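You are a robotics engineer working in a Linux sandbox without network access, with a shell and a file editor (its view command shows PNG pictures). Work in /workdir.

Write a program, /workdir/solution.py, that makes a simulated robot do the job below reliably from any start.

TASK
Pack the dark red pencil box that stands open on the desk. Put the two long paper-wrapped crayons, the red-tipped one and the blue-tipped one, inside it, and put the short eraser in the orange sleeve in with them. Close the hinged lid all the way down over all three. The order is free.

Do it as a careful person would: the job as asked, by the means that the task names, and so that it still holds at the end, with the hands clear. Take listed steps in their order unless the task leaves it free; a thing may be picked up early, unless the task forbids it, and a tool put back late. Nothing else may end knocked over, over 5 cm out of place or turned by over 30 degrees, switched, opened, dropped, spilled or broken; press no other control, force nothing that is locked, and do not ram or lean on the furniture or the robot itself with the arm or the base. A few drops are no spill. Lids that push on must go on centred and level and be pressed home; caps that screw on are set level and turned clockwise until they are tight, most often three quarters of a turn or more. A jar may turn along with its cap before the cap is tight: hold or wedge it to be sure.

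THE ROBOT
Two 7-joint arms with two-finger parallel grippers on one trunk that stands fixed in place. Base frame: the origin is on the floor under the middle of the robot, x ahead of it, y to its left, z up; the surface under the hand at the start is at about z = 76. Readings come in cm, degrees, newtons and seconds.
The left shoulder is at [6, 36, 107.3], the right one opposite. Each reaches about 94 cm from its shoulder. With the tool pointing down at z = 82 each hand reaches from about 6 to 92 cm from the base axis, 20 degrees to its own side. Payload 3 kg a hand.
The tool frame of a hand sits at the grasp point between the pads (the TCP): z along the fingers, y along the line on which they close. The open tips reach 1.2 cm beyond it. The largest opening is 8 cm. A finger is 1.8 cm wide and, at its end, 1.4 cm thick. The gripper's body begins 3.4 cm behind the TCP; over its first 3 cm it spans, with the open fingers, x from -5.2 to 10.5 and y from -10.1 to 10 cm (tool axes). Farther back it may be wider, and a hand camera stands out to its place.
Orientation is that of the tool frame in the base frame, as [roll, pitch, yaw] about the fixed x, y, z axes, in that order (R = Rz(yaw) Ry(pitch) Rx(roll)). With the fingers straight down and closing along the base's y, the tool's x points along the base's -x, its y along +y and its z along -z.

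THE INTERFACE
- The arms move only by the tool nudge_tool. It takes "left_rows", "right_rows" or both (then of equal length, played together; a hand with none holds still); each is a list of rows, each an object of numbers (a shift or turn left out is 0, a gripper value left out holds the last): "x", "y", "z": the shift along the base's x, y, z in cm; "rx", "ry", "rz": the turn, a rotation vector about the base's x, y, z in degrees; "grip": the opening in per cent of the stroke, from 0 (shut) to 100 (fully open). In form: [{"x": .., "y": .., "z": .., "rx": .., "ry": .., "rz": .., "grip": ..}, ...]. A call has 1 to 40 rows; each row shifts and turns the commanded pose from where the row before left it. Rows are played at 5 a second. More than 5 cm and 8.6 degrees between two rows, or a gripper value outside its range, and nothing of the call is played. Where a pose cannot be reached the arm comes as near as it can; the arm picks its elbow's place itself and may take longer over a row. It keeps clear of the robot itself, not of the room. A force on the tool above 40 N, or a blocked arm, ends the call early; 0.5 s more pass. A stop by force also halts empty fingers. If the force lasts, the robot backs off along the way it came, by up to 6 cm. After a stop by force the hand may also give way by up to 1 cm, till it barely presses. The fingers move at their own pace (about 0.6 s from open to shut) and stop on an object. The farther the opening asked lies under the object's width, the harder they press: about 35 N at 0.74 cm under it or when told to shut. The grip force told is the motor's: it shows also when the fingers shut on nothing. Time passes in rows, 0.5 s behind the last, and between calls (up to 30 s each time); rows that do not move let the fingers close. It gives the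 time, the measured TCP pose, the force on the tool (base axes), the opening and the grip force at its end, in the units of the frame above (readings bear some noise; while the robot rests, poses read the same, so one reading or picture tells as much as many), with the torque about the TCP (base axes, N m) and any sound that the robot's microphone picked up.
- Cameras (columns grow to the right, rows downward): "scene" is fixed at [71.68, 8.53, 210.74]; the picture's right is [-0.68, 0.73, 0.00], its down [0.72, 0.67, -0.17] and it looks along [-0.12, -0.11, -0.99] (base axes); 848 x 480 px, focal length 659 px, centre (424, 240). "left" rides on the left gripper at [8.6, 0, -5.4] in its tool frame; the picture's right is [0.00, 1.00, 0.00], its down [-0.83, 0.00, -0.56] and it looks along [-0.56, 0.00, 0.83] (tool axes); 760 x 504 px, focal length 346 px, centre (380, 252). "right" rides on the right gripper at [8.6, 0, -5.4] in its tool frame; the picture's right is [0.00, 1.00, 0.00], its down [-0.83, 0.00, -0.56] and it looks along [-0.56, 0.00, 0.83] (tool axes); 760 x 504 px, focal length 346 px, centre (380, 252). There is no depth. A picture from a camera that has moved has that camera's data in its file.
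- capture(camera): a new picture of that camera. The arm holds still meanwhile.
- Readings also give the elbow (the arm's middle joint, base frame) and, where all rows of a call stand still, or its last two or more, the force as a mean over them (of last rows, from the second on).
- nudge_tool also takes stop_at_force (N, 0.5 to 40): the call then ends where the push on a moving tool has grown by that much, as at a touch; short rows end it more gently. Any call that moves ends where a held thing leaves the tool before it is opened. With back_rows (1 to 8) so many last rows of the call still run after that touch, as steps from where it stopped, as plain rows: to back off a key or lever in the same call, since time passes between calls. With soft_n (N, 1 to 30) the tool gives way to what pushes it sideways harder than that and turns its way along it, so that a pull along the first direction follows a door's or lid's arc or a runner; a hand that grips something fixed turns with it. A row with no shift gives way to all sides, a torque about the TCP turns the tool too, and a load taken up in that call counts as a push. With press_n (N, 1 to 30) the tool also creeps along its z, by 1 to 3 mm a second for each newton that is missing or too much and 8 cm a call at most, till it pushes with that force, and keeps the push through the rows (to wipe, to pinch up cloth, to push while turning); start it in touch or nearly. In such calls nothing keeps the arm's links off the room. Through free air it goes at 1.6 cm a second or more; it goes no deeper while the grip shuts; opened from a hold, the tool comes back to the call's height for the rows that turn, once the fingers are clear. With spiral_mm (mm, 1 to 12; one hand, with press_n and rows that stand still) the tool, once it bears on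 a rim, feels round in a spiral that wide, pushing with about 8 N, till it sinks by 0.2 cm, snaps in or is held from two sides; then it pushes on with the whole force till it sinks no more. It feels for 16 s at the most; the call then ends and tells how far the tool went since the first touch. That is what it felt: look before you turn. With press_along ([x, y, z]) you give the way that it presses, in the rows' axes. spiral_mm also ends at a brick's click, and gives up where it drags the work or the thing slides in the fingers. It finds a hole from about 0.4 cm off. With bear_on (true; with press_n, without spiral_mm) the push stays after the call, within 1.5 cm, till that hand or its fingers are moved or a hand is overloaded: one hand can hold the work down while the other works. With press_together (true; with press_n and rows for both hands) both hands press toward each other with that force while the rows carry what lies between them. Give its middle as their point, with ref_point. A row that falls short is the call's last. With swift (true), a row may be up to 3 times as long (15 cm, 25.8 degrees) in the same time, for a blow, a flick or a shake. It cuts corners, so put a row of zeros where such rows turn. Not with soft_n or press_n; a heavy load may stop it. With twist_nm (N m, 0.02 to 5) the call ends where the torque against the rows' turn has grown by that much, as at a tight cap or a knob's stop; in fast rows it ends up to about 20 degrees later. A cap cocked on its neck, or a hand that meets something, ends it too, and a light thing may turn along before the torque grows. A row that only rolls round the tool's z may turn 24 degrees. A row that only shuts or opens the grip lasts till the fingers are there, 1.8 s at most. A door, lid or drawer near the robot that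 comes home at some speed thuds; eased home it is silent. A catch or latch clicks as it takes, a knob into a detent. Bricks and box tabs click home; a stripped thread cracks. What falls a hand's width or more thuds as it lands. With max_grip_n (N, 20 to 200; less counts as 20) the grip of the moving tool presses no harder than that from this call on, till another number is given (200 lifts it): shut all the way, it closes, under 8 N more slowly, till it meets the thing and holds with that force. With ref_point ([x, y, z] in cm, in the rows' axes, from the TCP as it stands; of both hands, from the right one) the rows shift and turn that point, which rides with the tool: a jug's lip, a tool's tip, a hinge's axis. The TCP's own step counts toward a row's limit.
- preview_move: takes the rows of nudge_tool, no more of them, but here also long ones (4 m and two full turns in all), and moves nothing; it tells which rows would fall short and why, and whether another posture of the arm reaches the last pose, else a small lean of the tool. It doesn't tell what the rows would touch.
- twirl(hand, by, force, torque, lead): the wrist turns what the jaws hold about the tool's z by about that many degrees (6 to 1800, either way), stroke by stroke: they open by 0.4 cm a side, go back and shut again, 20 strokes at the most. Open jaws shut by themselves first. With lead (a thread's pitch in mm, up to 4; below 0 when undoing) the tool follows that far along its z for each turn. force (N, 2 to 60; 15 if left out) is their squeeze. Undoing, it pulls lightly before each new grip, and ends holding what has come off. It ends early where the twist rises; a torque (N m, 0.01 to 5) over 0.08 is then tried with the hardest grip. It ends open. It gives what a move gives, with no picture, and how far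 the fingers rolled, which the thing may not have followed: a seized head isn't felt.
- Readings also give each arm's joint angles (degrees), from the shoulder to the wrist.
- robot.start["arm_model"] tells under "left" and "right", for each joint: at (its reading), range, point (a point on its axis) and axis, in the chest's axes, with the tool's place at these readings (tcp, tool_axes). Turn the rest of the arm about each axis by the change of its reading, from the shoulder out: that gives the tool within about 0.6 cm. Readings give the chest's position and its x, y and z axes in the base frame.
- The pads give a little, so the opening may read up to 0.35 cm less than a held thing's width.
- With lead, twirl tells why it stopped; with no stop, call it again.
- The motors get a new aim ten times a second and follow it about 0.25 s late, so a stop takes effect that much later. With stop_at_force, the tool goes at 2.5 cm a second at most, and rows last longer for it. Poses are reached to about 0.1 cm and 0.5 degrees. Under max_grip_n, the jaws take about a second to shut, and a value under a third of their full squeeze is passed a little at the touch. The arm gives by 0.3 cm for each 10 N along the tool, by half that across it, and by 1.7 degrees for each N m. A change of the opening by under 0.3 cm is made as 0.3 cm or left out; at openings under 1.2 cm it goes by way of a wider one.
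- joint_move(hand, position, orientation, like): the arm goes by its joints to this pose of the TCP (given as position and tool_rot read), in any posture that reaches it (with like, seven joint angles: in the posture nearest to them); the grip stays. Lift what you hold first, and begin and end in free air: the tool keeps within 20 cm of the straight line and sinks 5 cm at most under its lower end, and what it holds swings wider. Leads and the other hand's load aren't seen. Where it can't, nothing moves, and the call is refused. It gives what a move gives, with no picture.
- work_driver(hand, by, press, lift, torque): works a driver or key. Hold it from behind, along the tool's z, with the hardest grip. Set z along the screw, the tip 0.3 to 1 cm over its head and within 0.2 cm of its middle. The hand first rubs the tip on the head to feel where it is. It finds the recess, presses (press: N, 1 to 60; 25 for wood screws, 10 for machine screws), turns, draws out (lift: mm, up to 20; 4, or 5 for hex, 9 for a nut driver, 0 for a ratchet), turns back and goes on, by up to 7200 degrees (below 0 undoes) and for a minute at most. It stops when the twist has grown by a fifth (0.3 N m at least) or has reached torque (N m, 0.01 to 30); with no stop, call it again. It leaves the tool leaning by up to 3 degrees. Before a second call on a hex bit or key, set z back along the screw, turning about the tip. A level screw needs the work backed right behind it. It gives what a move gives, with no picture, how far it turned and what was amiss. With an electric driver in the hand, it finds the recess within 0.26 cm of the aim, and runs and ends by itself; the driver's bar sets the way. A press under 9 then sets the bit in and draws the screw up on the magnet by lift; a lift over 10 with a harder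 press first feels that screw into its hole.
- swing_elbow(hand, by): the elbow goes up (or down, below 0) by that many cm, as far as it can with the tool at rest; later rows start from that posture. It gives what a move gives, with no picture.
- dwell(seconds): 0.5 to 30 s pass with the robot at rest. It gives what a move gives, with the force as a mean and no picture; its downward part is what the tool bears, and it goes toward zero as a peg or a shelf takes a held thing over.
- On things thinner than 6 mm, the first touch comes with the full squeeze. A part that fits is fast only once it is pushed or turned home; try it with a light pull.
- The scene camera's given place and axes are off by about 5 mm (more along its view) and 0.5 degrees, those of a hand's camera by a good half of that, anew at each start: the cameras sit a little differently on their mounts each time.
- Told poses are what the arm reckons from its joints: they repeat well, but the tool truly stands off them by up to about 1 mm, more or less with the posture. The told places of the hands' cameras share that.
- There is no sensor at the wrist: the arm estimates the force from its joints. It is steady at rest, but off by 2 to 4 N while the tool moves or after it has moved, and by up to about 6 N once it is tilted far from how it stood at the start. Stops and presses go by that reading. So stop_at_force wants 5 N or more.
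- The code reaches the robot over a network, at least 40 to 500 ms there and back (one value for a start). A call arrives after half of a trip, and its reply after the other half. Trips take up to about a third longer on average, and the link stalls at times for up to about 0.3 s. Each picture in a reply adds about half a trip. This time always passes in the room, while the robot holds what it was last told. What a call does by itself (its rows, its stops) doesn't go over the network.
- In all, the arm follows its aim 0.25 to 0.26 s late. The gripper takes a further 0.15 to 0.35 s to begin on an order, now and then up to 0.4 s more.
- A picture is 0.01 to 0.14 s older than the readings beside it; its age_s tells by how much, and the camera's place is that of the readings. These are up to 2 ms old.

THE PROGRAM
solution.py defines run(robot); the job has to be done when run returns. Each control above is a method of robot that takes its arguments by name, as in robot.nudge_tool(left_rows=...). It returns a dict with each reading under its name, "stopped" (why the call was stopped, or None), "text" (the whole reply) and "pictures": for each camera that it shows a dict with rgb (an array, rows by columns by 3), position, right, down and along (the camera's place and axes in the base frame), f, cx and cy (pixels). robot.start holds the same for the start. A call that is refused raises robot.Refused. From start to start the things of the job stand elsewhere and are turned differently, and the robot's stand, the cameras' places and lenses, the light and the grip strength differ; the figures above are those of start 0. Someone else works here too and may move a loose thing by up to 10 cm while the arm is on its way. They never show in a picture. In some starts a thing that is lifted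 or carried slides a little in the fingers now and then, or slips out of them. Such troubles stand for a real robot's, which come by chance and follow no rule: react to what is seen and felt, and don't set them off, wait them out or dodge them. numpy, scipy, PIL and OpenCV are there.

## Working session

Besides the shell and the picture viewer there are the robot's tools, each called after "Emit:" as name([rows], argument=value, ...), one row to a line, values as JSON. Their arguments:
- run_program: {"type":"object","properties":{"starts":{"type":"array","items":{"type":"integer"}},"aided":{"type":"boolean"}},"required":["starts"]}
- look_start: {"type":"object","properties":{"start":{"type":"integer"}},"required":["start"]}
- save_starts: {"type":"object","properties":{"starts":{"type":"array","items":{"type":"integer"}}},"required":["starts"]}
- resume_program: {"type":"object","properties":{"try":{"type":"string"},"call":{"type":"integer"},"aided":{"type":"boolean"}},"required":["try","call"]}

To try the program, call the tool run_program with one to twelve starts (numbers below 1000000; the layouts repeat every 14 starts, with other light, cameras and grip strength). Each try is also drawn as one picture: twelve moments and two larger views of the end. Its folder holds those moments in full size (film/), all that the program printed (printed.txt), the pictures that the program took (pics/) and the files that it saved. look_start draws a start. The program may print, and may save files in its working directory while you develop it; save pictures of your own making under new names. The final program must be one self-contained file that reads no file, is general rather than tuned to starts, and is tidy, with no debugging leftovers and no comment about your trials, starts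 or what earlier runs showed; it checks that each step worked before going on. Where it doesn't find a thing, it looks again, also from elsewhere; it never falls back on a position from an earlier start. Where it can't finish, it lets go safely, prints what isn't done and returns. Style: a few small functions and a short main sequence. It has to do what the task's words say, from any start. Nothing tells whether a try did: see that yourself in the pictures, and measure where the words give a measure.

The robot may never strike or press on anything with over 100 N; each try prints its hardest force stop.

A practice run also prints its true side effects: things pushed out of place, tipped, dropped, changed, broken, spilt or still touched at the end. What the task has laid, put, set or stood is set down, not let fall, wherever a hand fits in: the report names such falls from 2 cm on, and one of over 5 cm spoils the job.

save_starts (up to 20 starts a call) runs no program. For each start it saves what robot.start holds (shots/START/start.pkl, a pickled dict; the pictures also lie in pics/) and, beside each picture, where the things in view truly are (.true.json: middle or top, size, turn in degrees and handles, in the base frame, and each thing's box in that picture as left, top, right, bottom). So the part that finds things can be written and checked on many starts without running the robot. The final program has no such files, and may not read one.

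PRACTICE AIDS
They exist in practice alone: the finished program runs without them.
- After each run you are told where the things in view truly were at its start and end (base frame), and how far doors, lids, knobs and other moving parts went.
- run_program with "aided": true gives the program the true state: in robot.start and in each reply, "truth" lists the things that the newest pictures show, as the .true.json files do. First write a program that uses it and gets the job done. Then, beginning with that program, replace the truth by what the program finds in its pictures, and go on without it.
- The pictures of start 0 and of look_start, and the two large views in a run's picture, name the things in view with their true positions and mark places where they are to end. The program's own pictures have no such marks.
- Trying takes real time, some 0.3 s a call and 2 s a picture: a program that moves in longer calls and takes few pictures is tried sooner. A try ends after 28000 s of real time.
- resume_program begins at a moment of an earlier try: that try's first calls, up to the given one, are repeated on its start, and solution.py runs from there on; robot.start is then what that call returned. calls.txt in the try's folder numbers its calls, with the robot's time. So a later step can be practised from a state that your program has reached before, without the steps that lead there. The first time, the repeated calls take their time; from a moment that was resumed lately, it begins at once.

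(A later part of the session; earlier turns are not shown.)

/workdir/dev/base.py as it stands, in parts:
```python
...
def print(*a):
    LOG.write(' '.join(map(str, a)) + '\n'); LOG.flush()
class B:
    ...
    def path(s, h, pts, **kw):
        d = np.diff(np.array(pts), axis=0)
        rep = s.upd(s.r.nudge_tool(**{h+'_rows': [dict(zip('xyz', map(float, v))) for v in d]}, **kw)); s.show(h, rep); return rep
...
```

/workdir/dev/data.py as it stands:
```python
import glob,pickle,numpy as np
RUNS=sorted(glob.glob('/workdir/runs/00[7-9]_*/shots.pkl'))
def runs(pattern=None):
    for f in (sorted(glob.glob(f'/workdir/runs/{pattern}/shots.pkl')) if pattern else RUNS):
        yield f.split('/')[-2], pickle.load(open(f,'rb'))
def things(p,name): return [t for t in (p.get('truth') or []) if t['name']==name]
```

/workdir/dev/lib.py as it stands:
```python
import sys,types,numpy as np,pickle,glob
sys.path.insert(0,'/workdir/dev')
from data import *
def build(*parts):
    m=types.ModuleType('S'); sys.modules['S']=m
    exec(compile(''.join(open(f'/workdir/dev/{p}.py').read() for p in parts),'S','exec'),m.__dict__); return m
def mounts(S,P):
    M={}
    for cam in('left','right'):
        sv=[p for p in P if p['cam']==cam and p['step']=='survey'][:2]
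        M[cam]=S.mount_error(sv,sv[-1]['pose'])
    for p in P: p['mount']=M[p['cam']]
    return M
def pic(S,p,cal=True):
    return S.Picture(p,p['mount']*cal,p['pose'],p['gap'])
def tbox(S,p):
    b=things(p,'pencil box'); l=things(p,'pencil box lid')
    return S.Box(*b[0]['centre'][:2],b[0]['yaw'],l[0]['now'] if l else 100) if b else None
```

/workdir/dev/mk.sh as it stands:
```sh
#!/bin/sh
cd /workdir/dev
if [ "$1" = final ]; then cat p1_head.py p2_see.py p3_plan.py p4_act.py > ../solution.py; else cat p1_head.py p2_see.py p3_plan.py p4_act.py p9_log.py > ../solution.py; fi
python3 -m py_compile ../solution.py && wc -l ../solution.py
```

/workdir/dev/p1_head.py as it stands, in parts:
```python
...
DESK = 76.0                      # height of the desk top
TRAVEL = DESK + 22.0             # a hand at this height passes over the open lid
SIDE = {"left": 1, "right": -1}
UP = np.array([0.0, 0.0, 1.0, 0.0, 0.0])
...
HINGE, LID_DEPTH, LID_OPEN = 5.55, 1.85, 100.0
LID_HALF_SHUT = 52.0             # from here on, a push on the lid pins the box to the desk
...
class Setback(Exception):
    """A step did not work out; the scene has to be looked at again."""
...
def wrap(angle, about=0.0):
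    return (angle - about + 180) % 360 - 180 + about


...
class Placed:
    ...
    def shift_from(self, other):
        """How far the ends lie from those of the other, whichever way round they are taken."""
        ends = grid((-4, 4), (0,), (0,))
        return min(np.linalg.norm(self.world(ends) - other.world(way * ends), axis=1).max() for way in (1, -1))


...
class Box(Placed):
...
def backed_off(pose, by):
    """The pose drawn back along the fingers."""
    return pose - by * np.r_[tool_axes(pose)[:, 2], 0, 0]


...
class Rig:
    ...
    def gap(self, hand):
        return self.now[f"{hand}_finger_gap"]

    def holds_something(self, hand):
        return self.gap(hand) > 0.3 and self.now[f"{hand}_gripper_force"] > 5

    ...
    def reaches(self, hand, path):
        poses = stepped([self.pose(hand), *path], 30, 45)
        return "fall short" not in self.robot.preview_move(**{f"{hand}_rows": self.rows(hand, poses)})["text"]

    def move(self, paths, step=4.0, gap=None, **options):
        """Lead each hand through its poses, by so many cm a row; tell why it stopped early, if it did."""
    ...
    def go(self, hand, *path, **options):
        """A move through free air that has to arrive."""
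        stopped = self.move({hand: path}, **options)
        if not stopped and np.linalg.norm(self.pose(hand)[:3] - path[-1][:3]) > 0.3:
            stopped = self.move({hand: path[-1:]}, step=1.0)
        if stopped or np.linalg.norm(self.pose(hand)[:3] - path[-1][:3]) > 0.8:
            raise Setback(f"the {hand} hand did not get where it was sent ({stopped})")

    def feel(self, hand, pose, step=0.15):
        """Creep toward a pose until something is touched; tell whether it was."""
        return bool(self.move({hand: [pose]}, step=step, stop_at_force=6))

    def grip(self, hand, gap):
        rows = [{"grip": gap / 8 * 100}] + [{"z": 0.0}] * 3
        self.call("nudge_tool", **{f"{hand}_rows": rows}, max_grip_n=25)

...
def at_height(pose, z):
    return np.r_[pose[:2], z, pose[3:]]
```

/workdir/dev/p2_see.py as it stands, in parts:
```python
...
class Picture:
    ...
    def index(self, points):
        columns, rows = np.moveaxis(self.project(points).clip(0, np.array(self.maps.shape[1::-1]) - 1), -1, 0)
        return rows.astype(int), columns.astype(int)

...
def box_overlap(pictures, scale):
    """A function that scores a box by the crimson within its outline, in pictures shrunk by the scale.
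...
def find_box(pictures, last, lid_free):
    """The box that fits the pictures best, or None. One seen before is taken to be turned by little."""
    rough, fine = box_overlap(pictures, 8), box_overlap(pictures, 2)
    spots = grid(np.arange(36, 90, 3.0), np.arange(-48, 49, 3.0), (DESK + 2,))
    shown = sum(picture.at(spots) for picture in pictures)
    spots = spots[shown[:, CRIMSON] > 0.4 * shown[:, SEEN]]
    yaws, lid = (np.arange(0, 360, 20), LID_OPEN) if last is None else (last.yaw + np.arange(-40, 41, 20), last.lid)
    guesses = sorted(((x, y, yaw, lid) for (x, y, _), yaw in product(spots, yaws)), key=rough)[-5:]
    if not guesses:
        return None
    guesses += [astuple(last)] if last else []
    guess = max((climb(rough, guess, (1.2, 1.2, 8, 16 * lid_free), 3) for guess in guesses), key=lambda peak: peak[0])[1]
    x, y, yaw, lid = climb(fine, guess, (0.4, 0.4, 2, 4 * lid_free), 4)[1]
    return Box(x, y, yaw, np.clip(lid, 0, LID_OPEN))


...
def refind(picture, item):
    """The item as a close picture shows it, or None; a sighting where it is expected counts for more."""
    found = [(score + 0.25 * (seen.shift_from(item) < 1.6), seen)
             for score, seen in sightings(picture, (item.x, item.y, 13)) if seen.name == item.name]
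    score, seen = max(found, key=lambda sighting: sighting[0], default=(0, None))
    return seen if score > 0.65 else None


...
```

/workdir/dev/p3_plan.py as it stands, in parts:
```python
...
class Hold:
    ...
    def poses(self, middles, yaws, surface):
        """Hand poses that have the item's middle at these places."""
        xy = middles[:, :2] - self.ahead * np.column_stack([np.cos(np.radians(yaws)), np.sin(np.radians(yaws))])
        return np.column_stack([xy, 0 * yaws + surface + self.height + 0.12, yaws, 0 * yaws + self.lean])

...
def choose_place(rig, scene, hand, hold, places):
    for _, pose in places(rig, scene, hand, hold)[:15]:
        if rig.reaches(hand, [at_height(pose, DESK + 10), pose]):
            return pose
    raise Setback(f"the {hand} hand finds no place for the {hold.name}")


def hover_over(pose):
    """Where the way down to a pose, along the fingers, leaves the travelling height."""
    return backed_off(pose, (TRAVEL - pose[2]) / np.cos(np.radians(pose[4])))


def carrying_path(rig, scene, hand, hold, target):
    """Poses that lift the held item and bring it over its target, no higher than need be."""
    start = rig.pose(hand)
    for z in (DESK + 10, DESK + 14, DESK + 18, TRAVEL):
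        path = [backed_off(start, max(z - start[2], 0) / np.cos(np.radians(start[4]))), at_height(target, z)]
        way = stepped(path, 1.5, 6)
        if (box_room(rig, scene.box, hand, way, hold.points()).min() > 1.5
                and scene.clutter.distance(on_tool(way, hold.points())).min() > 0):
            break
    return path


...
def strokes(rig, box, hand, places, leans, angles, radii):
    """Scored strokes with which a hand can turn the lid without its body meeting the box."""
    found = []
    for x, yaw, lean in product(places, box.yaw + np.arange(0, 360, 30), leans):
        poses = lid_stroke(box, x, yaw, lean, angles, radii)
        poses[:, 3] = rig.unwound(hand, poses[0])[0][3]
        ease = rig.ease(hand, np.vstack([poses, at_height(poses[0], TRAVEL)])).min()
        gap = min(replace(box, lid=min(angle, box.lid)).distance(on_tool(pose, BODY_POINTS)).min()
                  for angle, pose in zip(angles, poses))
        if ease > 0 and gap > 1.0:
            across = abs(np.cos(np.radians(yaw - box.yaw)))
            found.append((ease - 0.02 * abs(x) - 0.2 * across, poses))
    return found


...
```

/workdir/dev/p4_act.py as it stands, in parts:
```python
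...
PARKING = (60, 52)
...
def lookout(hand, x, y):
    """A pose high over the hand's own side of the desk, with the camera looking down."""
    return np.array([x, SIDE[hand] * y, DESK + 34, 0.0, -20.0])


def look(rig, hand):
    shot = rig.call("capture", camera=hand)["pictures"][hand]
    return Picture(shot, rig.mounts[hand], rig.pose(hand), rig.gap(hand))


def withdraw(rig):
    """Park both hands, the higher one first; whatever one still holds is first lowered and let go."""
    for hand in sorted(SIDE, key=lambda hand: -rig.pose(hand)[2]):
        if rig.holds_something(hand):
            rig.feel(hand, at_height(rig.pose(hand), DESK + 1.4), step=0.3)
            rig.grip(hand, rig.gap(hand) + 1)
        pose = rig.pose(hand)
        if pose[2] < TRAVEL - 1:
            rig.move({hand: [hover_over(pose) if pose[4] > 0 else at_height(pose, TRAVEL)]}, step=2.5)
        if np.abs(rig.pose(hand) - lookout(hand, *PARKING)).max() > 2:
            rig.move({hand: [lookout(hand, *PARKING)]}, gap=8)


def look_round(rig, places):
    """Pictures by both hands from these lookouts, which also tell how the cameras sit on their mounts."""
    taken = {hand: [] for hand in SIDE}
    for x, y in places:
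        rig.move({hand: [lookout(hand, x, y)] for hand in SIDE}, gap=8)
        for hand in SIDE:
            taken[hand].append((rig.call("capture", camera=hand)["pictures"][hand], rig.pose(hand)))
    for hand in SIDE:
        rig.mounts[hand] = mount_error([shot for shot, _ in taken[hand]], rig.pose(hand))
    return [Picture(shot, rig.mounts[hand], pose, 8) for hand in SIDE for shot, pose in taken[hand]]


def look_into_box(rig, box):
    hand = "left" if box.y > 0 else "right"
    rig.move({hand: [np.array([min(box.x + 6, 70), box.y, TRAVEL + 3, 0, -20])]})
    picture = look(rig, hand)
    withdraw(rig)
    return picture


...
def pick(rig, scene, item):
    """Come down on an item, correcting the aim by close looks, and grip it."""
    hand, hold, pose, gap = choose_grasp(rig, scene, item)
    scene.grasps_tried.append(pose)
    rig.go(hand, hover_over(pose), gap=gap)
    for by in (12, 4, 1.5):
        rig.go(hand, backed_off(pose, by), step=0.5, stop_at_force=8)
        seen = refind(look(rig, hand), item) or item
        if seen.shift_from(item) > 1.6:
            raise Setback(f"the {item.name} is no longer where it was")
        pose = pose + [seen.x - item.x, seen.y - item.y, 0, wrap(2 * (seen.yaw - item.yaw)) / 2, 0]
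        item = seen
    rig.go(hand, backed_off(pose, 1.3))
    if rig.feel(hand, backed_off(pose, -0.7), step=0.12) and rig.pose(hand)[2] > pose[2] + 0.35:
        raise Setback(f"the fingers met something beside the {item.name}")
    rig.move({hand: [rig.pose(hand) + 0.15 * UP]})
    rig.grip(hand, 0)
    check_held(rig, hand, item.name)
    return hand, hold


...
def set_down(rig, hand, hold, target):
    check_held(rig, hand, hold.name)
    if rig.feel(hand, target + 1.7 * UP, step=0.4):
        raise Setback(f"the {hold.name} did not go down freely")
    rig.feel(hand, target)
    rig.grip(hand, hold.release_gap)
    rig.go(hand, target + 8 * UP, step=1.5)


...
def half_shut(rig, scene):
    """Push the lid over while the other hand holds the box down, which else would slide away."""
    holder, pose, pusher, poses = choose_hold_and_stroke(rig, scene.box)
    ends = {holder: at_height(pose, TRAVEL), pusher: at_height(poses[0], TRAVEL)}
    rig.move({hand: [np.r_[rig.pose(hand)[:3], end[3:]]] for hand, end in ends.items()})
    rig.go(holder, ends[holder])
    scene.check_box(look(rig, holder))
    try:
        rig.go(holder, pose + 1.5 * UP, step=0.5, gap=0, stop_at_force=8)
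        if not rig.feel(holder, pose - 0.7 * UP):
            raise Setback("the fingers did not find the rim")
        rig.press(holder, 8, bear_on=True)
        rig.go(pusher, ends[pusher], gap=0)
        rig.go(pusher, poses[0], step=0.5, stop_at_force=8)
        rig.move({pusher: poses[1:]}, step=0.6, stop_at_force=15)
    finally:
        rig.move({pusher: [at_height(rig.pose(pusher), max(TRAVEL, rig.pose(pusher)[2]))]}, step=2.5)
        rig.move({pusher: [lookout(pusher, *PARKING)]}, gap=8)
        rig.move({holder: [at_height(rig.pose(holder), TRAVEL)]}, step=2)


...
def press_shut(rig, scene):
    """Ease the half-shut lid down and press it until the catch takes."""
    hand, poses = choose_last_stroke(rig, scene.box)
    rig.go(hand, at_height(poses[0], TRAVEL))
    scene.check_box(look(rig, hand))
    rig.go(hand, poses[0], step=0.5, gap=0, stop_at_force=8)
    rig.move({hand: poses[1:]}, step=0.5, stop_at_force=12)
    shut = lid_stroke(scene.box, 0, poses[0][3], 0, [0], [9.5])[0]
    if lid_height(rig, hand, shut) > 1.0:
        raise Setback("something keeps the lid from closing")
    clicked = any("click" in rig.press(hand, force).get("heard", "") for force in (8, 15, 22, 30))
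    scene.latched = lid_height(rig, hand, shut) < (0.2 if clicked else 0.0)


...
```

```bash
cd /workdir; cut -c1-190 runs/010_start5/log.txt | head -120; echo; grep -n -E "^==|find_box|!!|picture" runs/010_start1/log.txt | sed -n 30,52p | cut -c1-190
```

```text
== survey pics 0-6 box(57.3,-3.0,-40,lid 98) era(53.7,-27.5,155) red(68.3,34.3,-79) blu(59.9,21.8,-43) packed [] edge 49.0 4.3s
== pick red(68.3,34.3,-79)
   choose_grasp left hold(12,1.4) [68.0, 35.6, 77.5, -78.8, 12.0] 2.60 1.0s
25.9 l [67.19, 39.78, 98.02, -78.6, 12.0] F[-0.8, -0.9, 0.1] g2.63   
30.3 l [67.6, 38.03, 89.28, -78.9, 12.0] F[-1.2, -0.6, -0.1] g2.63 {'stop_at_force': 8}  
   picture 7 cra[68.4,34.2,76.4]-78/0 pen[57.2,-3.1,77.7]-40/0 cra[59.9,21.7,76.4]-43/0 era[53.5,-27.6,76.6]155/0 lid100.0
   refind red(68.5,34.3,-77) 0.3s
35.5 l [67.91, 36.51, 81.41, -77.44, 12.0] F[-1.0, -0.9, 0.5] g2.63 {'stop_at_force': 8}  
   picture 8 cra[68.4,34.2,76.4]-78/0 pen[57.2,-3.1,77.7]-40/0 cra[59.9,21.7,76.4]-43/0 era[53.5,-27.6,76.6]155/0 lid100.0
   refind red(68.5,34.3,-79) 0.2s
38.2 l [68.28, 35.87, 78.97, -78.48, 11.9] F[-1.9, -0.7, -0.1] g2.63 {'stop_at_force': 8}  
   picture 9 cra[68.4,34.2,76.4]-78/0 pen[57.2,-3.1,77.7]-40/0 cra[59.9,21.7,76.4]-43/0 era[53.5,-27.6,76.6]155/0 lid100.0
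   refind red(68.5,34.2,-78) 0.2s
40.0 l [68.04, 35.83, 78.78, -78.48, 11.9] F[-1.9, -1.0, -0.9] g2.63   
44.0 l [68.22, 35.58, 77.41, -78.48, 11.8] F[-1.5, -0.1, 0.0] g2.63 {'stop_at_force': 6} STOP stopped in row 16 (left hand): the force on the tool changed by as muc 
45.1 l [68.25, 35.61, 77.55, -78.46, 12.1] F[-1.4, -0.4, -0.4] g2.63   
47.6 l [68.25, 35.61, 77.56, -78.46, 12.1] F[-1.4, -0.3, -0.5] g0.68 {'max_grip_n': 25}  
== carry left hold(12,1.4)
   choose_place [52.5, -0.4, 77.8, 10.0, 12.0] 0.0s
50.9 l [67.33, 39.8, 97.92, -78.48, 11.9] F[-1.4, -1.3, -0.6] g0.68   
55.5 l [52.38, -0.31, 98.07, 10.22, 12.3] F[0.3, 0.3, -0.5] g0.68   
61.6 l [52.66, -0.31, 85.85, 9.8, 11.8] F[-0.4, -0.1, 0.1] g0.68 {'stop_at_force': 8}  
   picture 10 cra[54.0,-0.1,84.7]10/1 pen[57.2,-3.1,77.7]-40/0 cra[59.9,21.7,76.4]-43/0 era[53.5,-27.6,76.6]155/0 lid100.0
   find_box box(57.2,-3.1,-39,lid 98) 0.1s
64.6 l [52.56, -0.44, 82.22, 9.8, 12.0] F[-0.1, -0.9, 0.9] g0.68 {'stop_at_force': 8}  
   picture 11 cra[54.0,-0.2,81.1]10/1 pen[57.2,-3.1,77.7]-40/0 cra[59.9,21.7,76.4]-43/0 era[53.5,-27.6,76.6]155/0 lid100.0
   find_box box(57.2,-3.1,-38,lid 98) 0.1s
== set_down left hold(12,1.4)
67.4 l [52.59, -0.36, 79.56, 10.3, 12.0] F[-0.1, -0.6, 0.0] g0.68 {'stop_at_force': 6}  
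70.6 l [52.56, -0.36, 77.84, 9.8, 11.9] F[0.0, -0.8, 3.1] g0.68 {'stop_at_force': 6}  
72.8 l [52.57, -0.38, 77.75, 9.8, 11.9] F[-0.2, -1.0, 0.0] g1.67 {'max_grip_n': 25}  
74.9 l [52.59, -0.31, 85.78, 10.2, 12.0] F[0.7, 1.0, -0.7] g1.67   
76.7 l [50.05, -0.74, 97.97, 10.18, 12.0] F[0.9, -0.3, -1.1] g1.67   
80.4 l [59.95, 52.02, 110.04, -0.1, -20.0] F[-1.1, -0.1, -0.2] g7.96   
== survey pics 12-18 box(57.3,-3.0,-40,lid 100) red(53.8,-0.2,10) era(53.6,-27.5,155) blu(59.9,21.8,-43) packed ['red'] edge 49.0 4.0s
== pick blu(59.9,21.8,-43)
   choose_grasp left hold(12,1.4) [58.8, 22.8, 77.5, -42.6, 12.0] 2.60 1.8s
109.0 l [55.64, 25.78, 98.01, -42.74, 11.8] F[-0.9, 0.3, -1.0] g2.56   
114.1 l [57.07, 24.44, 89.16, -42.68, 12.2] F[-1.2, -0.1, 0.8] g2.56 {'stop_at_force': 8}  
   picture 19 cra[54.0,-0.1,76.7]10/0 pen[57.2,-3.1,77.7]-40/0 cra[59.9,21.7,76.4]-43/0 era[53.5,-27.6,76.6]155/0 lid100.0
   refind blu(59.9,21.8,-42) 0.0s
118.7 l [58.17, 23.37, 81.33, -42.66, 12.2] F[-1.1, 0.0, -1.0] g2.56 {'stop_at_force': 8}  
   picture 20 cra[54.0,-0.1,76.7]10/0 pen[57.2,-3.1,77.7]-40/0 cra[59.9,21.7,76.4]-43/0 era[53.5,-27.6,76.6]155/0 lid100.0
   refind blu(59.9,21.8,-42) 0.1s
121.1 l [58.61, 22.89, 78.95, -41.66, 11.7] F[-1.1, -0.4, -0.2] g2.56 {'stop_at_force': 8}  
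   picture 21 cra[54.0,-0.1,76.7]10/0 pen[57.2,-3.1,77.7]-40/0 cra[59.9,21.7,76.4]-43/0 era[53.5,-27.6,76.6]155/0 lid100.0
   refind blu(59.9,21.7,-42) 0.1s
122.8 l [58.79, 22.92, 78.71, -42.12, 12.0] F[-0.1, 0.0, 0.4] g2.56   
127.0 l [58.93, 22.63, 77.43, -42.02, 11.9] F[-0.9, -0.3, -0.1] g2.56 {'stop_at_force': 6} STOP stopped in row 16 (left hand): the force on the tool changed by as muc 
128.0 l [58.94, 22.65, 77.54, -42.02, 12.0] F[-0.6, -0.4, -0.7] g2.56   
130.5 l [58.94, 22.65, 77.53, -42.02, 12.0] F[-0.5, -0.3, -0.6] g0.68 {'max_grip_n': 25}  
== carry left hold(12,1.4)
   choose_place [60.2, -7.0, 77.8, 18.0, 12.0] 0.0s
133.1 l [55.62, 25.62, 97.94, -42.04, 12.0] F[0.0, -0.5, -1.7] g0.68   
136.3 l [60.31, -7.14, 98.12, 18.12, 12.0] F[-1.4, -0.7, -1.7] g0.68   
142.2 l [60.25, -6.79, 85.87, 18.08, 12.3] F[-0.4, 0.1, -0.5] g0.68 {'stop_at_force': 8}  
   picture 22 cra[54.0,-0.1,76.7]10/0 pen[57.2,-3.1,77.7]-40/0 cra[61.6,-6.4,84.8]18/1 era[53.5,-27.6,76.6]155/0 lid100.0
   find_box box(57.0,-3.1,-39,lid 100) 0.1s
145.2 l [60.2, -7.11, 82.23, 18.16, 11.8] F[-0.1, 0.0, -0.7] g0.68 {'stop_at_force': 8}  
   picture 23 cra[54.0,-0.1,76.7]10/0 pen[57.2,-3.1,77.7]-40/0 cra[61.5,-6.6,81.1]18/1 era[53.5,-27.6,76.6]155/0 lid100.0
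   find_box box(56.9,-3.2,-38,lid 100) 0.1s
== set_down left hold(12,1.4)
148.0 l [60.21, -7.05, 79.56, 18.16, 11.8] F[0.4, -0.2, -0.1] g0.68 {'stop_at_force': 6}  
151.2 l [60.23, -6.99, 77.81, 17.84, 11.9] F[-0.7, -0.6, 2.4] g0.68 {'stop_at_force': 6}  
153.2 l [60.22, -7.0, 77.72, 17.86, 12.2] F[-0.5, -0.8, 0.7] g1.67 {'max_grip_n': 25}  
155.2 l [60.26, -6.98, 85.79, 17.74, 12.2] F[-0.2, 1.0, -0.7] g1.67   
157.1 l [57.73, -7.81, 97.97, 17.82, 11.9] F[-0.2, 0.1, -2.1] g1.67   
161.3 l [59.94, 52.04, 109.95, -0.0, -19.9] F[-1.8, -0.3, -0.6] g7.99   
== survey pics 24-30 box(57.4,-3.0,-40,lid 99) red(53.8,-0.2,10) era(53.7,-27.5,155) blu(61.4,-6.5,18) packed ['blu', 'red'] edge 49.0 3.9s
== pick era(53.7,-27.5,155)
   choose_grasp right hold(0,0.0) [53.7, -27.5, 77.3, 154.7, 0.0] 4.00 1.8s
190.5 r [53.57, -27.61, 98.08, 154.6, 0.0] F[0.7, -0.3, 0.1] g4.0   
194.9 r [53.76, -27.62, 89.23, 154.4, 0.2] F[0.6, 1.0, 1.4] g4.0 {'stop_at_force': 8}  
   picture 31 cra[54.0,-0.1,76.7]10/0 pen[57.2,-3.1,77.7]-40/0 cra[61.5,-6.6,76.7]18/0 era[53.5,-27.6,76.6]155/0 lid100.0
   refind era(53.5,-27.7,155) 0.1s
199.7 r [53.61, -27.77, 81.43, 154.9, -0.0] F[0.4, -0.3, 1.5] g4.0 {'stop_at_force': 8}  
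   picture 32 cra[54.0,-0.1,76.7]10/0 pen[57.2,-3.1,77.7]-40/0 cra[61.5,-6.6,76.7]18/0 era[53.5,-27.6,76.6]155/0 lid100.0
   refind era(53.5,-27.8,154) 0.1s
202.4 r [53.54, -27.82, 78.79, 153.9, -0.1] F[0.0, 0.5, 0.4] g4.0 {'stop_at_force': 8}  
   picture 33 cra[54.0,-0.1,76.7]10/0 pen[57.2,-3.1,77.7]-40/0 cra[61.5,-6.6,76.7]18/0 era[53.5,-27.6,76.6]155/0 lid100.0
   refind era(53.6,-27.8,155) 0.1s
204.2 r [53.54, -27.85, 78.65, 155.5, -0.1] F[0.2, 0.3, 0.8] g4.0   
208.0 r [53.58, -27.81, 77.26, 155.4, -0.0] F[-0.5, 0.0, 0.8] g4.0 {'stop_at_force': 6} STOP stopped in row 15 (right hand): the force on the tool changed by as mu 
209.0 r [53.54, -27.84, 77.37, 155.4, 0.0] F[0.0, -0.2, -0.5] g4.0   
211.7 r [53.55, -27.83, 77.4, 155.4, -0.0] F[0.0, -0.2, 0.1] g2.12 {'max_grip_n': 25}  
== carry right hold(0,0.0)
   choose_place [57.6, -3.6, 77.6, 50.0, 0.0] 0.0s
214.3 r [53.54, -27.86, 97.93, 155.4, 0.3] F[1.2, 0.4, -0.8] g2.12   
218.6 r [57.48, -3.52, 97.97, 50.0, -0.0] F[-0.2, -0.6, -0.4] g2.12   
224.4 r [57.49, -3.44, 85.74, 50.1, -0.0] F[-0.1, -0.1, 0.6] g2.12 {'stop_at_force': 8}  
   picture 34 cra[54.0,-0.1,76.7]10/0 pen[57.2,-3.1,77.7]-40/0 cra[61.5,-6.6,76.7]18/0 era[57.6,-3.4,84.9]50/1 lid100.0
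   find_box box(57.1,-3.0,-40,lid 99) 0.1s
227.4 r [57.57, -3.64, 82.08, 50.1, -0.4] F[-0.6, -0.3, -0.1] g2.12 {'stop_at_force': 8}  
   picture 35 cra[54.0,-0.1,76.7]10/0 pen[57.2,-3.1,77.7]-40/0 cra[61.5,-6.6,76.7]18/0 era[57.7,-3.6,81.3]50/1 lid100.0
   find_box box(57.1,-3.0,-40,lid 99) 0.0s
== set_down right hold(0,0.0)
230.4 r [57.58, -3.63, 79.39, 49.5, 0.0] F[0.9, 1.0, 0.9] g2.12 {'stop_at_force': 6}  
233.6 r [57.61, -3.54, 77.67, 50.1, 0.2] F[-0.4, -0.2, 3.2] g2.12 {'stop_at_force': 6}  
235.5 r [57.6, -3.56, 77.58, 50.1, 0.2] F[0.7, 1.2, 0.0] g3.13 {'max_grip_n': 25}  
237.5 r [57.62, -3.68, 85.61, 50.0, 0.1] F[0.0, 1.1, -0.3] g3.13   
239.3 r [57.53, -3.63, 98.01, 50.1, 0.1] F[0.3, 0.6, -0.6] g3.13   
242.9 r [60.04, -52.09, 109.92, -0.27, -20.2] F[0.4, 0.3, 0.3] g7.96   
== survey pics 36-42 box(57.3,-3.0,-40,lid 99) red(53.8,-0.2,10) blu(61.4,-6.6,19) era(57.6,-3.5,51) packed ['blu', 'era', 'red'] edge 49.0 3.9s
== half_shut
   choose_hold_and_stroke right [59.1, -11.5, 80.5, 95.0, 20.0] left [59.5, 10.7, 87.8, -100.0, 20.0] 1.2s
273.3 l [60.05, 51.99, 109.97, -100.03, 19.9] F[-0.8, -0.8, -0.2] g7.99 r [59.92, -52.0, 109.86, 95.2, 20.0] F[0.8, 0.9, 0.3] g7.96   
276.3 r [58.99, -11.54, 97.97, 95.07, 19.6] F[0.3, 0.6, 1.0] g7.96   
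   picture 43 cra[54.0,-0.1,76.7]10/0 pen[57.2,-3.1,77.7]-40/0 cra[61.5,-6.6,76.7]18/0 era[57.7,-3.5,76.9]50/0 lid100.0
   find_box box(57.1,-3.0,-41,lid 99) 0.1s
284.1 r [59.1, -11.55, 82.06, 95.0, 19.9] F[-0.5, 1.1, 1.1] g0.0 {'stop_at_force': 8}  
287.2 r [59.09, -11.49, 80.83, 95.06, 20.5] F[1.5, 1.7, 2.1] g0.0 {'stop_at_force': 6} STOP stopped in row 11 (right hand): the force on the tool changed by as mu 
289.7 r [59.07, -11.51, 80.77, 94.99, 20.5] F[-1.0, 2.3, 7.6] g0.0 {'press_n': 8, 'press_along': [0, 0, -1], 'bear_on': True}  
292.7 l [59.46, 10.72, 97.96, -99.87, 19.7] F[-1.2, -0.6, -1.2] g0.0   
297.7 l [59.47, 10.69, 87.68, -100.4, 20.2] F[-1.0, -0.1, 0.4] g0.0 {'stop_at_force': 8}  
302.5 l [53.6, 3.74, 89.18, -99.83, 19.9] F[-0.4, -0.3, -0.4] g0.0 {'stop_at_force': 15}  
304.1 l [53.58, 3.78, 98.03, -99.73, 19.9] F[-0.5, -1.5, -0.3] g0.0   
308.2 l [59.98, 51.88, 110.02, -0.1, -19.5] F[-1.1, -1.0, 0.4] g7.99   
310.9 r [59.05, -11.53, 97.71, 95.0, 20.2] F[1.4, 1.2, 0.6] g0.0   
315.5 r [60.01, -51.96, 110.04, -0.1, -19.7] F[-0.1, 0.7, -0.8] g7.97   
== survey pics 44-49 box(57.4,-3.1,-40,lid 54) red(53.8,-0.2,10) blu(61.4,-6.6,19) era(57.6,-3.5,51) packed ['blu', 'era', 'red'] edge 49.0 0.5s

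94:   find_box box(50.0,-0.8,7,lid 98) 0.1s
96:   picture 35 cra[55.9,0.8,76.7]136/50 pen[50.0,-0.8,77.7]8/0 cra[46.9,-0.4,76.7]-44/14 era[52.3,-0.5,81.3]98/0 lid97.9
97:   find_box box(50.0,-0.8,8,lid 98) 0.0s
98:== set_down right hold(0,0.0)
105:== survey pics 36-42 box(49.9,-0.8,8,lid 98) red(55.9,0.7,135) blu(46.8,-0.2,-44) era(52.3,-0.3,97) packed ['blu', 'era', 'red'] edge 39.0 5.6s
106:== half_shut
110:   picture 43 cra[55.9,0.8,76.7]136/50 pen[50.0,-0.8,77.7]8/0 cra[46.9,-0.4,76.7]-44/14 era[52.3,-0.5,76.9]97/0 lid97.9
111:   find_box box(50.0,-0.8,8,lid 98) 0.1s
122:== survey pics 44-49 box(49.9,-0.8,8,lid 54) red(55.9,0.7,135) blu(46.8,-0.2,-44) era(52.3,-0.3,97) packed ['blu', 'era', 'red'] edge 39.0 0.5s
123:== press_shut
126:   picture 50 cra[55.9,0.8,76.7]136/49 pen[50.0,-0.8,77.7]7/0 cra[47.0,-0.4,76.7]-44/13 era[52.3,-0.5,76.9]97/0 lid53.1
127:   find_box box(50.0,-0.8,8,lid 54) 0.1s
141:== survey pics 51-56 box(49.9,-1.0,8,lid 58) red(55.9,0.7,135) blu(46.8,-0.2,-44) era(52.3,-0.3,97) packed ['blu', 'era', 'red'] edge 39.0 0.5s
142:== press_shut
145:   picture 57 cra[55.9,0.9,76.7]136/51 pen[50.0,-0.8,77.7]8/0 cra[46.9,-0.4,76.7]-44/12 era[52.3,-0.5,76.9]97/0 lid-0.0
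146:   find_box box(48.5,-0.6,16,lid 58) 0.1s
147:!! press_shut Setback('the box is no longer where it was')
149:== survey pics 58-63 box(49.9,-0.9,8,lid 56) red(55.9,0.7,135) blu(46.8,-0.2,-44) era(52.3,-0.3,97) packed ['blu', 'era', 'red'] edge 39.0 0.4s
150:== press_shut
153:   picture 64 cra[55.9,0.9,76.7]136/51 pen[50.0,-0.8,77.7]8/0 cra[46.9,-0.4,76.7]-44/12 era[52.3,-0.5,76.9]97/0 lid-0.0
154:   find_box box(48.7,-0.7,11,lid 56) 0.0s
155:!! press_shut Setback('the box is no longer where it was')
157:== survey pics 65-70 box(49.9,-0.8,8,lid 57) red(55.9,0.7,135) blu(46.8,-0.2,-44) era(52.3,-0.3,97) packed ['blu', 'era', 'red'] edge 39.0 0.5s
```

```bash
cd /workdir; sed -n 1,34p runs/010_start1/log.txt | cut -c1-170 | grep -v -E "refind|find_box"; sed -n 123,141p runs/010_start1/log.txt | cut -c1-170; python3 - <<'E'
s=open('/workdir/dev/p2_see.py').read()
s=s.replace('''    guesses += [astuple(last)] if last else []
''','''    if last:
        guesses += [(last.x, last.y, last.yaw, angle) for angle in ((0, LID_HALF_SHUT, LID_OPEN) if lid_free else (lid,))]
''')
open('/workdir/dev/p2_see.py','w').write(s)
E
cat > dev/t_lid.py <<'E'
import sys; sys.path.insert(0,'/workdir/dev')
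from lib import *
S=build('p1_head','p2_see')
P=pickle.load(open('/workdir/runs/010_start1/shots.pkl','rb'))
ps=[pic(S,p) for p in P[51:57]]
print(S.find_box(ps,S.Box(49.9,-.8,8,54),True))
f=S.box_overlap(ps,2)
print([(l,round(f((50,-.8,8,l))/1000)) for l in range(0,101,10)])
E
python3 dev/t_lid.py
```

```text
== survey pics 0-6 box(49.9,-1.0,7,lid 100) red(59.7,29.4,30) era(43.2,-15.0,86) blu(47.6,19.9,-178) packed [] edge 40.0 6.4s
== pick red(59.7,29.4,30)
   choose_grasp left hold(22,0.7) [59.1, 29.1, 77.6, 30.1, 22.0] 2.60 1.1s
25.5 l [51.99, 24.91, 97.99, 29.86, 22.2] F[1.6, 0.6, 1.0] g2.63   
30.3 l [55.4, 26.78, 88.87, 30.21, 21.7] F[0.2, 1.8, -0.2] g2.63 {'stop_at_force': 8}  
   picture 7 cra[59.8,29.5,76.4]29/0 pen[50.0,-1.0,77.7]7/0 cra[47.6,20.0,76.4]-178/0 era[43.2,-15.1,76.6]85/0 lid100.0
34.6 l [57.95, 28.48, 81.08, 28.4, 21.8] F[0.3, 0.0, 0.2] g2.63 {'stop_at_force': 8}  
   picture 8 cra[59.8,29.5,76.4]29/0 pen[50.0,-1.0,77.7]7/0 cra[47.6,20.0,76.4]-178/0 era[43.2,-15.1,76.6]85/0 lid100.0
36.5 l [59.03, 29.24, 79.05, 29.42, 22.5] F[2.1, 0.5, -0.6] g2.63 {'stop_at_force': 8}  
   picture 9 cra[59.8,29.5,76.4]29/0 pen[50.0,-1.0,77.7]7/0 cra[47.6,20.0,76.4]-178/0 era[43.2,-15.1,76.6]85/0 lid100.0
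37.5 l [59.28, 29.39, 78.74, 29.0, 21.8] F[2.2, 1.1, 0.0] g2.63   
40.9 l [59.78, 29.62, 77.53, 29.0, 21.7] F[0.7, 0.2, -0.8] g2.63 {'stop_at_force': 6} STOP stopped in row 14 (left hand): the force on the tool changed by as muc 
41.7 l [59.83, 29.64, 77.6, 29.0, 21.8] F[1.5, 0.6, -0.9] g2.63   
44.9 l [59.82, 29.63, 77.6, 28.7, 21.8] F[1.2, 0.8, -0.9] g0.7 {'max_grip_n': 25}  
== carry left hold(22,0.7)
   choose_place [54.9, -0.9, 77.9, -223.0, 22.0] 0.0s
47.2 l [52.6, 25.72, 97.99, 28.66, 21.7] F[1.5, -0.9, -0.4] g0.7   
55.1 l [54.85, -0.92, 98.07, -222.72, 22.6] F[1.0, -0.3, 0.3] g0.7   
60.7 l [54.82, -0.97, 85.8, -222.9, 21.9] F[0.5, 1.0, -0.9] g0.7 {'stop_at_force': 8}  
   picture 10 cra[54.7,-1.0,84.6]137/0 pen[50.0,-1.0,77.7]7/0 cra[47.6,20.0,76.4]-178/0 era[43.2,-15.1,76.6]85/0 lid100.0
62.9 l [54.88, -0.87, 82.37, -222.9, 21.9] F[1.9, 0.5, -1.0] g0.7 {'stop_at_force': 8}  
   picture 11 cra[54.8,-0.9,81.2]137/0 pen[50.0,-1.0,77.7]7/0 cra[47.6,20.0,76.4]-178/0 era[43.2,-15.1,76.6]85/0 lid100.0
== set_down left hold(22,0.7)
65.3 l [54.94, -0.9, 79.57, -223.4, 21.9] F[1.4, -0.2, 0.1] g0.7 {'stop_at_force': 6}  
68.3 l [54.99, -0.92, 77.93, -222.9, 21.9] F[1.4, 0.4, 1.5] g0.7 {'stop_at_force': 6}  
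69.9 l [54.99, -0.92, 77.93, -222.9, 21.9] F[1.2, 0.5, 0.7] g1.7 {'max_grip_n': 25}  
71.7 l [54.93, -0.75, 85.78, -222.9, 21.8] F[0.2, -1.5, 0.0] g1.7   
73.5 l [58.44, -4.12, 98.01, -223.0, 21.9] F[0.8, 0.5, -0.2] g1.7   
80.7 l [60.19, 52.01, 109.97, 0.03, -19.9] F[0.3, -1.2, -0.7] g7.96   
== press_shut
   choose_last_stroke left [49.4, 2.9, 90.2, -82.5, 0.0] 0.1s
311.8 l [49.41, 2.84, 98.04, -82.6, -0.4] F[1.8, -1.0, 2.0] g7.99   
   picture 50 cra[55.9,0.8,76.7]136/49 pen[50.0,-0.8,77.7]7/0 cra[47.0,-0.4,76.7]-44/13 era[52.3,-0.5,76.9]97/0 lid53.1
   find_box box(50.0,-0.8,8,lid 54) 0.1s
315.8 l [49.45, 2.88, 90.23, -82.6, 0.1] F[0.6, -0.6, -2.1] g0.0 {'stop_at_force': 8}  
320.8 l [50.29, -3.87, 83.26, -82.6, 0.1] F[0.9, -0.8, 0.6] g0.0 {'stop_at_force': 12}  
321.7 l [50.49, -4.76, 84.53, -82.2, -0.1] F[0.4, -0.1, 0.5] g0.0   
325.5 l [50.49, -4.79, 82.57, -82.2, -0.1] F[0.3, -0.6, 4.2] g0.0 {'stop_at_force': 6} STOP stopped in row 16 (left hand): the force on the tool changed by as muc 
   lid_height 0.12 0.0s
327.7 l [50.47, -4.81, 82.51, -82.2, -0.0] F[0.1, 0.2, 7.8] g0.0 {'press_n': 8, 'press_along': [0, 0, -1]}  
329.8 l [50.48, -4.83, 82.17, -82.2, -0.0] F[1.1, 0.6, 15.8] g0.0 {'press_n': 15, 'press_along': [0, 0, -1]}  click
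331.0 l [50.4, -4.63, 83.89, -82.7, 0.3] F[0.7, -0.2, -0.2] g0.0   
332.0 l [50.4, -4.75, 84.42, -82.7, -0.5] F[0.7, -0.6, 0.2] g0.0   
336.2 l [50.4, -4.75, 82.18, -82.7, -0.1] F[0.3, -0.6, 0.4] g0.0 {'stop_at_force': 6} STOP stopped in row 18 (left hand): the force on the tool changed by as muc 
   lid_height -0.27 0.0s
338.2 l [50.36, -4.71, 98.0, -82.4, 0.2] F[1.6, -0.8, -1.4] g0.0   
341.8 l [60.01, 51.99, 110.06, 0.13, -20.1] F[-0.3, -1.5, -0.9] g7.96   
== survey pics 51-56 box(49.9,-1.0,8,lid 58) red(55.9,0.7,135) blu(46.8,-0.2,-44) era(52.3,-0.3,97) packed ['blu', 'era', 'red'] edge 39.0 0.5s
Box(x=np.float64(49.849999999999994), y=np.float64(-0.8), yaw=np.float64(7.25), lid=np.float64(1.0))
[(0, 70), (10, 68), (20, 66), (30, 65), (40, 65), (50, 65), (60, 65), (70, 62), (80, 57), (90, 53), (100, 49)]
```

```bash
cd /workdir; sed -n 35,92p runs/010_start1/log.txt | cut -c1-150 | grep -v -E "refind|find_box" | head -48
```

```text
== survey pics 12-18 box(49.9,-1.0,7,lid 100) era(43.2,-15.0,86) red(55.0,-1.2,137) blu(47.6,20.0,-178) packed ['red'] edge 40.0 5.8s
== pick blu(47.6,20.0,-178)
   choose_grasp left hold(22,0.7) [46.9, 19.9, 77.6, 1.9, 22.0] 2.60 1.9s
108.2 l [38.65, 19.77, 98.01, 2.44, 21.8] F[0.6, 0.5, 0.4] g2.55   
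112.9 l [42.5, 19.71, 88.83, 1.76, 21.9] F[0.3, 0.2, 0.6] g2.55 {'stop_at_force': 8}  
   picture 19 cra[54.9,-0.9,76.7]137/0 pen[50.0,-1.0,77.7]7/0 cra[47.6,20.0,76.4]-178/0 era[43.2,-15.1,76.6]85/0 lid100.0
117.1 l [45.69, 19.85, 81.3, 1.69, 22.2] F[1.5, -0.2, 0.1] g2.55 {'stop_at_force': 8}  
   picture 20 cra[54.9,-0.9,76.7]137/0 pen[50.0,-1.0,77.7]7/0 cra[47.6,20.0,76.4]-178/0 era[43.2,-15.1,76.6]85/0 lid100.0
119.1 l [47.02, 20.05, 78.96, 1.85, 22.1] F[0.2, -1.2, -0.5] g2.55 {'stop_at_force': 8}  
   picture 21 cra[54.9,-0.9,76.7]137/0 pen[50.0,-1.0,77.7]7/0 cra[47.6,20.0,76.4]-178/0 era[43.2,-15.1,76.6]85/0 lid100.0
120.1 l [47.24, 20.07, 78.78, 2.86, 21.8] F[0.6, -0.1, -1.0] g2.55   
123.5 l [47.87, 20.08, 77.46, 2.86, 21.8] F[0.6, 1.0, 1.7] g2.55 {'stop_at_force': 6} STOP stopped in row 14 (left hand): the force on the tool change
124.3 l [47.86, 20.09, 77.59, 2.86, 21.9] F[1.0, 0.6, 1.2] g2.55   
126.7 l [47.86, 20.09, 77.58, 2.86, 21.9] F[1.1, 0.6, 1.2] g0.67 {'max_grip_n': 25}  
== carry left hold(22,0.7)
   preview refuses left [45.1, -2.1, 77.9, 56.8, 22.0] left hand would fall short: row 1, 2, 3 (row 1: joint 2, 7 at its end (1 is at the shoulder); s
   preview refuses left [46.1, -2.0, 77.9, 56.7, 22.0] left hand would fall short: row 2, 3 (row 2: joint 2, 7 at its end (1 is at the shoulder); shor
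   choose_place [44.9, -2.2, 77.9, -231.3, 22.0] 0.1s
129.5 l [39.67, 19.63, 97.97, 2.74, 22.1] F[0.5, -0.2, 0.9] g0.67   
137.0 l [44.81, -2.06, 98.01, -231.04, 22.1] F[1.8, 0.0, -0.1] g0.67   
142.6 l [44.81, -2.06, 85.74, -231.32, 22.1] F[1.6, -0.9, -0.1] g0.67 {'stop_at_force': 8}  
   picture 22 cra[54.9,-0.9,76.7]137/0 pen[50.0,-1.0,77.7]7/0 cra[45.0,-2.3,84.7]-52/0 era[43.2,-15.1,76.6]85/0 lid100.0
144.8 l [44.97, -2.23, 82.46, -231.32, 22.1] F[1.0, -0.7, -0.7] g0.67 {'stop_at_force': 8}  
   picture 23 cra[54.9,-0.9,76.7]137/0 pen[50.0,-1.0,77.7]7/0 cra[45.1,-2.4,81.4]-52/0 era[43.2,-15.1,76.6]85/0 lid100.0
== set_down left hold(22,0.7)
147.2 l [44.86, -2.14, 79.47, -231.34, 21.7] F[1.1, 2.2, -0.5] g0.67 {'stop_at_force': 6}  
150.0 l [44.97, -2.18, 77.88, -231.36, 22.1] F[0.5, 1.1, 0.6] g0.67 {'stop_at_force': 6}  
151.8 l [44.97, -2.18, 77.88, -231.36, 22.1] F[0.5, 1.2, 0.6] g1.66 {'max_grip_n': 25}  
153.6 l [44.94, -2.13, 85.85, -231.24, 22.1] F[1.0, 0.6, 1.4] g1.66   
154.6 l [45.69, -2.89, 88.56, -230.81, 22.2] F[1.1, 0.4, -0.7] g1.66   
162.0 l [59.94, 51.81, 109.99, -0.04, -20.3] F[0.5, -1.8, -1.0] g7.99   
== survey pics 24-30 box(49.8,-0.8,7,lid 98) era(43.2,-15.1,86) red(56.0,0.8,135) blu(46.8,-0.4,-44) packed ['blu', 'red'] edge 39.0 5.6s
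== pick era(43.2,-15.1,86)
   choose_grasp right hold(0,0.0) [43.2, -15.1, 77.3, 86.2, 0.0] 4.00 1.7s
190.6 r [43.18, -15.17, 97.95, 86.1, -0.2] F[1.0, 1.2, 1.9] g4.0   
194.8 r [43.2, -15.04, 89.3, 86.5, 0.0] F[-0.9, -0.1, 1.2] g4.0 {'stop_at_force': 8}  
   picture 31 cra[55.9,0.8,76.7]136/50 pen[50.0,-0.8,77.7]8/0 cra[46.9,-0.4,76.7]-44/14 era[43.2,-15.1,76.6]85/0 lid97.9
198.8 r [43.19, -15.2, 81.25, 84.5, -0.1] F[1.8, 0.9, 2.8] g4.0 {'stop_at_force': 8}  
   picture 32 cra[55.9,0.8,76.7]136/50 pen[50.0,-0.8,77.7]8/0 cra[46.9,-0.4,76.7]-44/14 era[43.2,-15.1,76.6]85/0 lid97.9
201.4 r [43.21, -15.09, 78.82, 84.5, 0.4] F[0.8, 0.0, 1.3] g4.0 {'stop_at_force': 8}  
   picture 33 cra[55.9,0.8,76.7]136/50 pen[50.0,-0.8,77.7]8/0 cra[46.9,-0.4,76.7]-44/14 era[43.2,-15.1,76.6]85/0 lid97.9
202.5 r [43.34, -15.27, 78.61, 85.0, -0.1] F[0.2, 0.6, 0.6] g4.0   
205.8 r [43.29, -15.32, 77.28, 85.5, -0.3] F[0.1, 0.2, 1.9] g4.0 {'stop_at_force': 6} STOP stopped in row 14 (right hand): the force on the tool chang
206.6 r [43.27, -15.32, 77.38, 85.5, -0.1] F[-1.0, 0.6, 1.0] g4.0   
208.8 r [43.26, -15.33, 77.42, 85.5, -0.1] F[-1.5, -0.1, 1.2] g2.15 {'max_grip_n': 25}  
== carry right hold(0,0.0)
   choose_place [52.4, -0.7, 77.6, 97.2, 0.0] 0.0s
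210.9 r [43.31, -15.24, 98.0, 85.5, -0.0] F[-1.4, 0.9, 0.7] g2.15   
```

```bash
cd /workdir; python3 - <<'E'
s=open('dev/p4_act.py').read()
s=s.replace('''        pose = rig.pose(hand)
        if pose[2] < TRAVEL - 1:
            rig.move({hand: [hover_over(pose) if pose[4] > 0 else at_height(pose, TRAVEL)]}, step=2.5)
        if np.abs''','''        for way_up in (hover_over, straight_over, upright_over):
            if rig.pose(hand)[2] < TRAVEL - 1:
                rig.move({hand: [way_up(rig.pose(hand))]}, step=2.5)
        if np.abs''')
s=s.replace('''    """Come down on an item, correcting the aim by close looks, and grip it."""''','''    """Come down on an item, watching that it stays where it is, and grip it."""''')
s=s.replace('''        seen = refind(look(rig, hand), item) or item
        if seen.shift_from(item) > 1.6:
            raise Setback(f"the {item.name} is no longer where it was")
        pose = pose + [seen.x - item.x, seen.y - item.y, 0, wrap(2 * (seen.yaw - item.yaw)) / 2, 0]
        item = seen
    rig.go(hand, backed_off(pose, 1.3))
''','''        seen = refind(look(rig, hand), item)
        if seen and seen.shift_from(item) > 1.6:
            raise Setback(f"the {item.name} is no longer where it was")
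''')
s=s.replace('''    rig.go(hand, target + 8 * UP, step=1.5)
''','''    rig.go(hand, target + 4 * UP, step=1)
    rig.move({hand: [straight_over(target)]}, step=2.5)
''')
s=s.replace('''    ends = {holder: at_height(pose, TRAVEL), pusher: at_height(poses[0], TRAVEL)}''','''    ends = {holder: straight_over(pose), pusher: straight_over(poses[0])}''')
s=s.replace('''        rig.move({pusher: [at_height(rig.pose(pusher), max(TRAVEL, rig.pose(pusher)[2]))]}, step=2.5)
        rig.move({pusher: [lookout(pusher, *PARKING)]}, gap=8)
        rig.move({holder: [at_height(rig.pose(holder), TRAVEL)]}, step=2)
''','''        for hand in (pusher, holder):
            rig.move({hand: [straight_over(rig.pose(hand))]}, step=2)
            park(rig, hand)
''')
s=s.replace("rig.go(hand, at_height(poses[0], TRAVEL))","rig.go(hand, straight_over(poses[0]))")
a=s.index('def withdraw'); b=s.index('def look_round')
s=s[:a]+'''def park(rig, hand):
    """Take a hand up and out of the way; whatever it still holds is first lowered and let go."""
    if rig.holds_something(hand):
        rig.feel(hand, at_height(rig.pose(hand), DESK + 1.4), step=0.3)
        rig.grip(hand, rig.gap(hand) + 1)
    for way_up in (hover_over, straight_over, lambda pose: straight_over(pose) * [1, 1, 1, 1, 0]):
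        if rig.pose(hand)[2] < TRAVEL - 1:
            rig.move({hand: [way_up(rig.pose(hand))]}, step=2.5)
    if np.abs(rig.pose(hand) - lookout(hand, *PARKING)).max() > 2:
        rig.move({hand: [lookout(hand, *PARKING)]}, gap=8)


'''+s[b:]
s=s.replace('''    picture = look(rig, hand)
    withdraw(rig)
''','''    picture = look(rig, hand)
    park(rig, hand)
''')
s=s.replace('''        withdraw(rig)
    undone''','''        for hand in SIDE:
            park(rig, hand)
    undone''')
open('dev/p4_act.py','w').write(s)
s=open('dev/p3_plan.py').read()
s=s.replace('''def carrying_path(''','''def straight_over(pose):
    return at_height(pose, max(pose[2], TRAVEL))


def carrying_path(''')
for x in ('target','poses[0]','pose'):
    s=s.replace(f'at_height({x}, TRAVEL)',f'straight_over({x})')
s=s.replace("rig.reaches(hand, [at_height(pose, DESK + 10), pose])","rig.reaches(hand, [straight_over(rig.pose(hand)), straight_over(pose), pose])")
open('dev/p3_plan.py','w').write(s)
E
dev/mk.sh
cat > dev/brief.sh <<'E'
#!/bin/sh
# short account of runs
for d in "$@"; do echo "## $d"; grep -E "^== survey|^!!|choose_grasp|refuses|lid_height|click|Traceback|Error" $d/log.txt | sed -e 's/left hand would fall short//; s/right hand would fall short//; s/ F\[.*} / /; s/edge .*//' | uniq | cut -c1-${W:-150}; done
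E
chmod +x dev/brief.sh
```

```text
1071 ../solution.py
```

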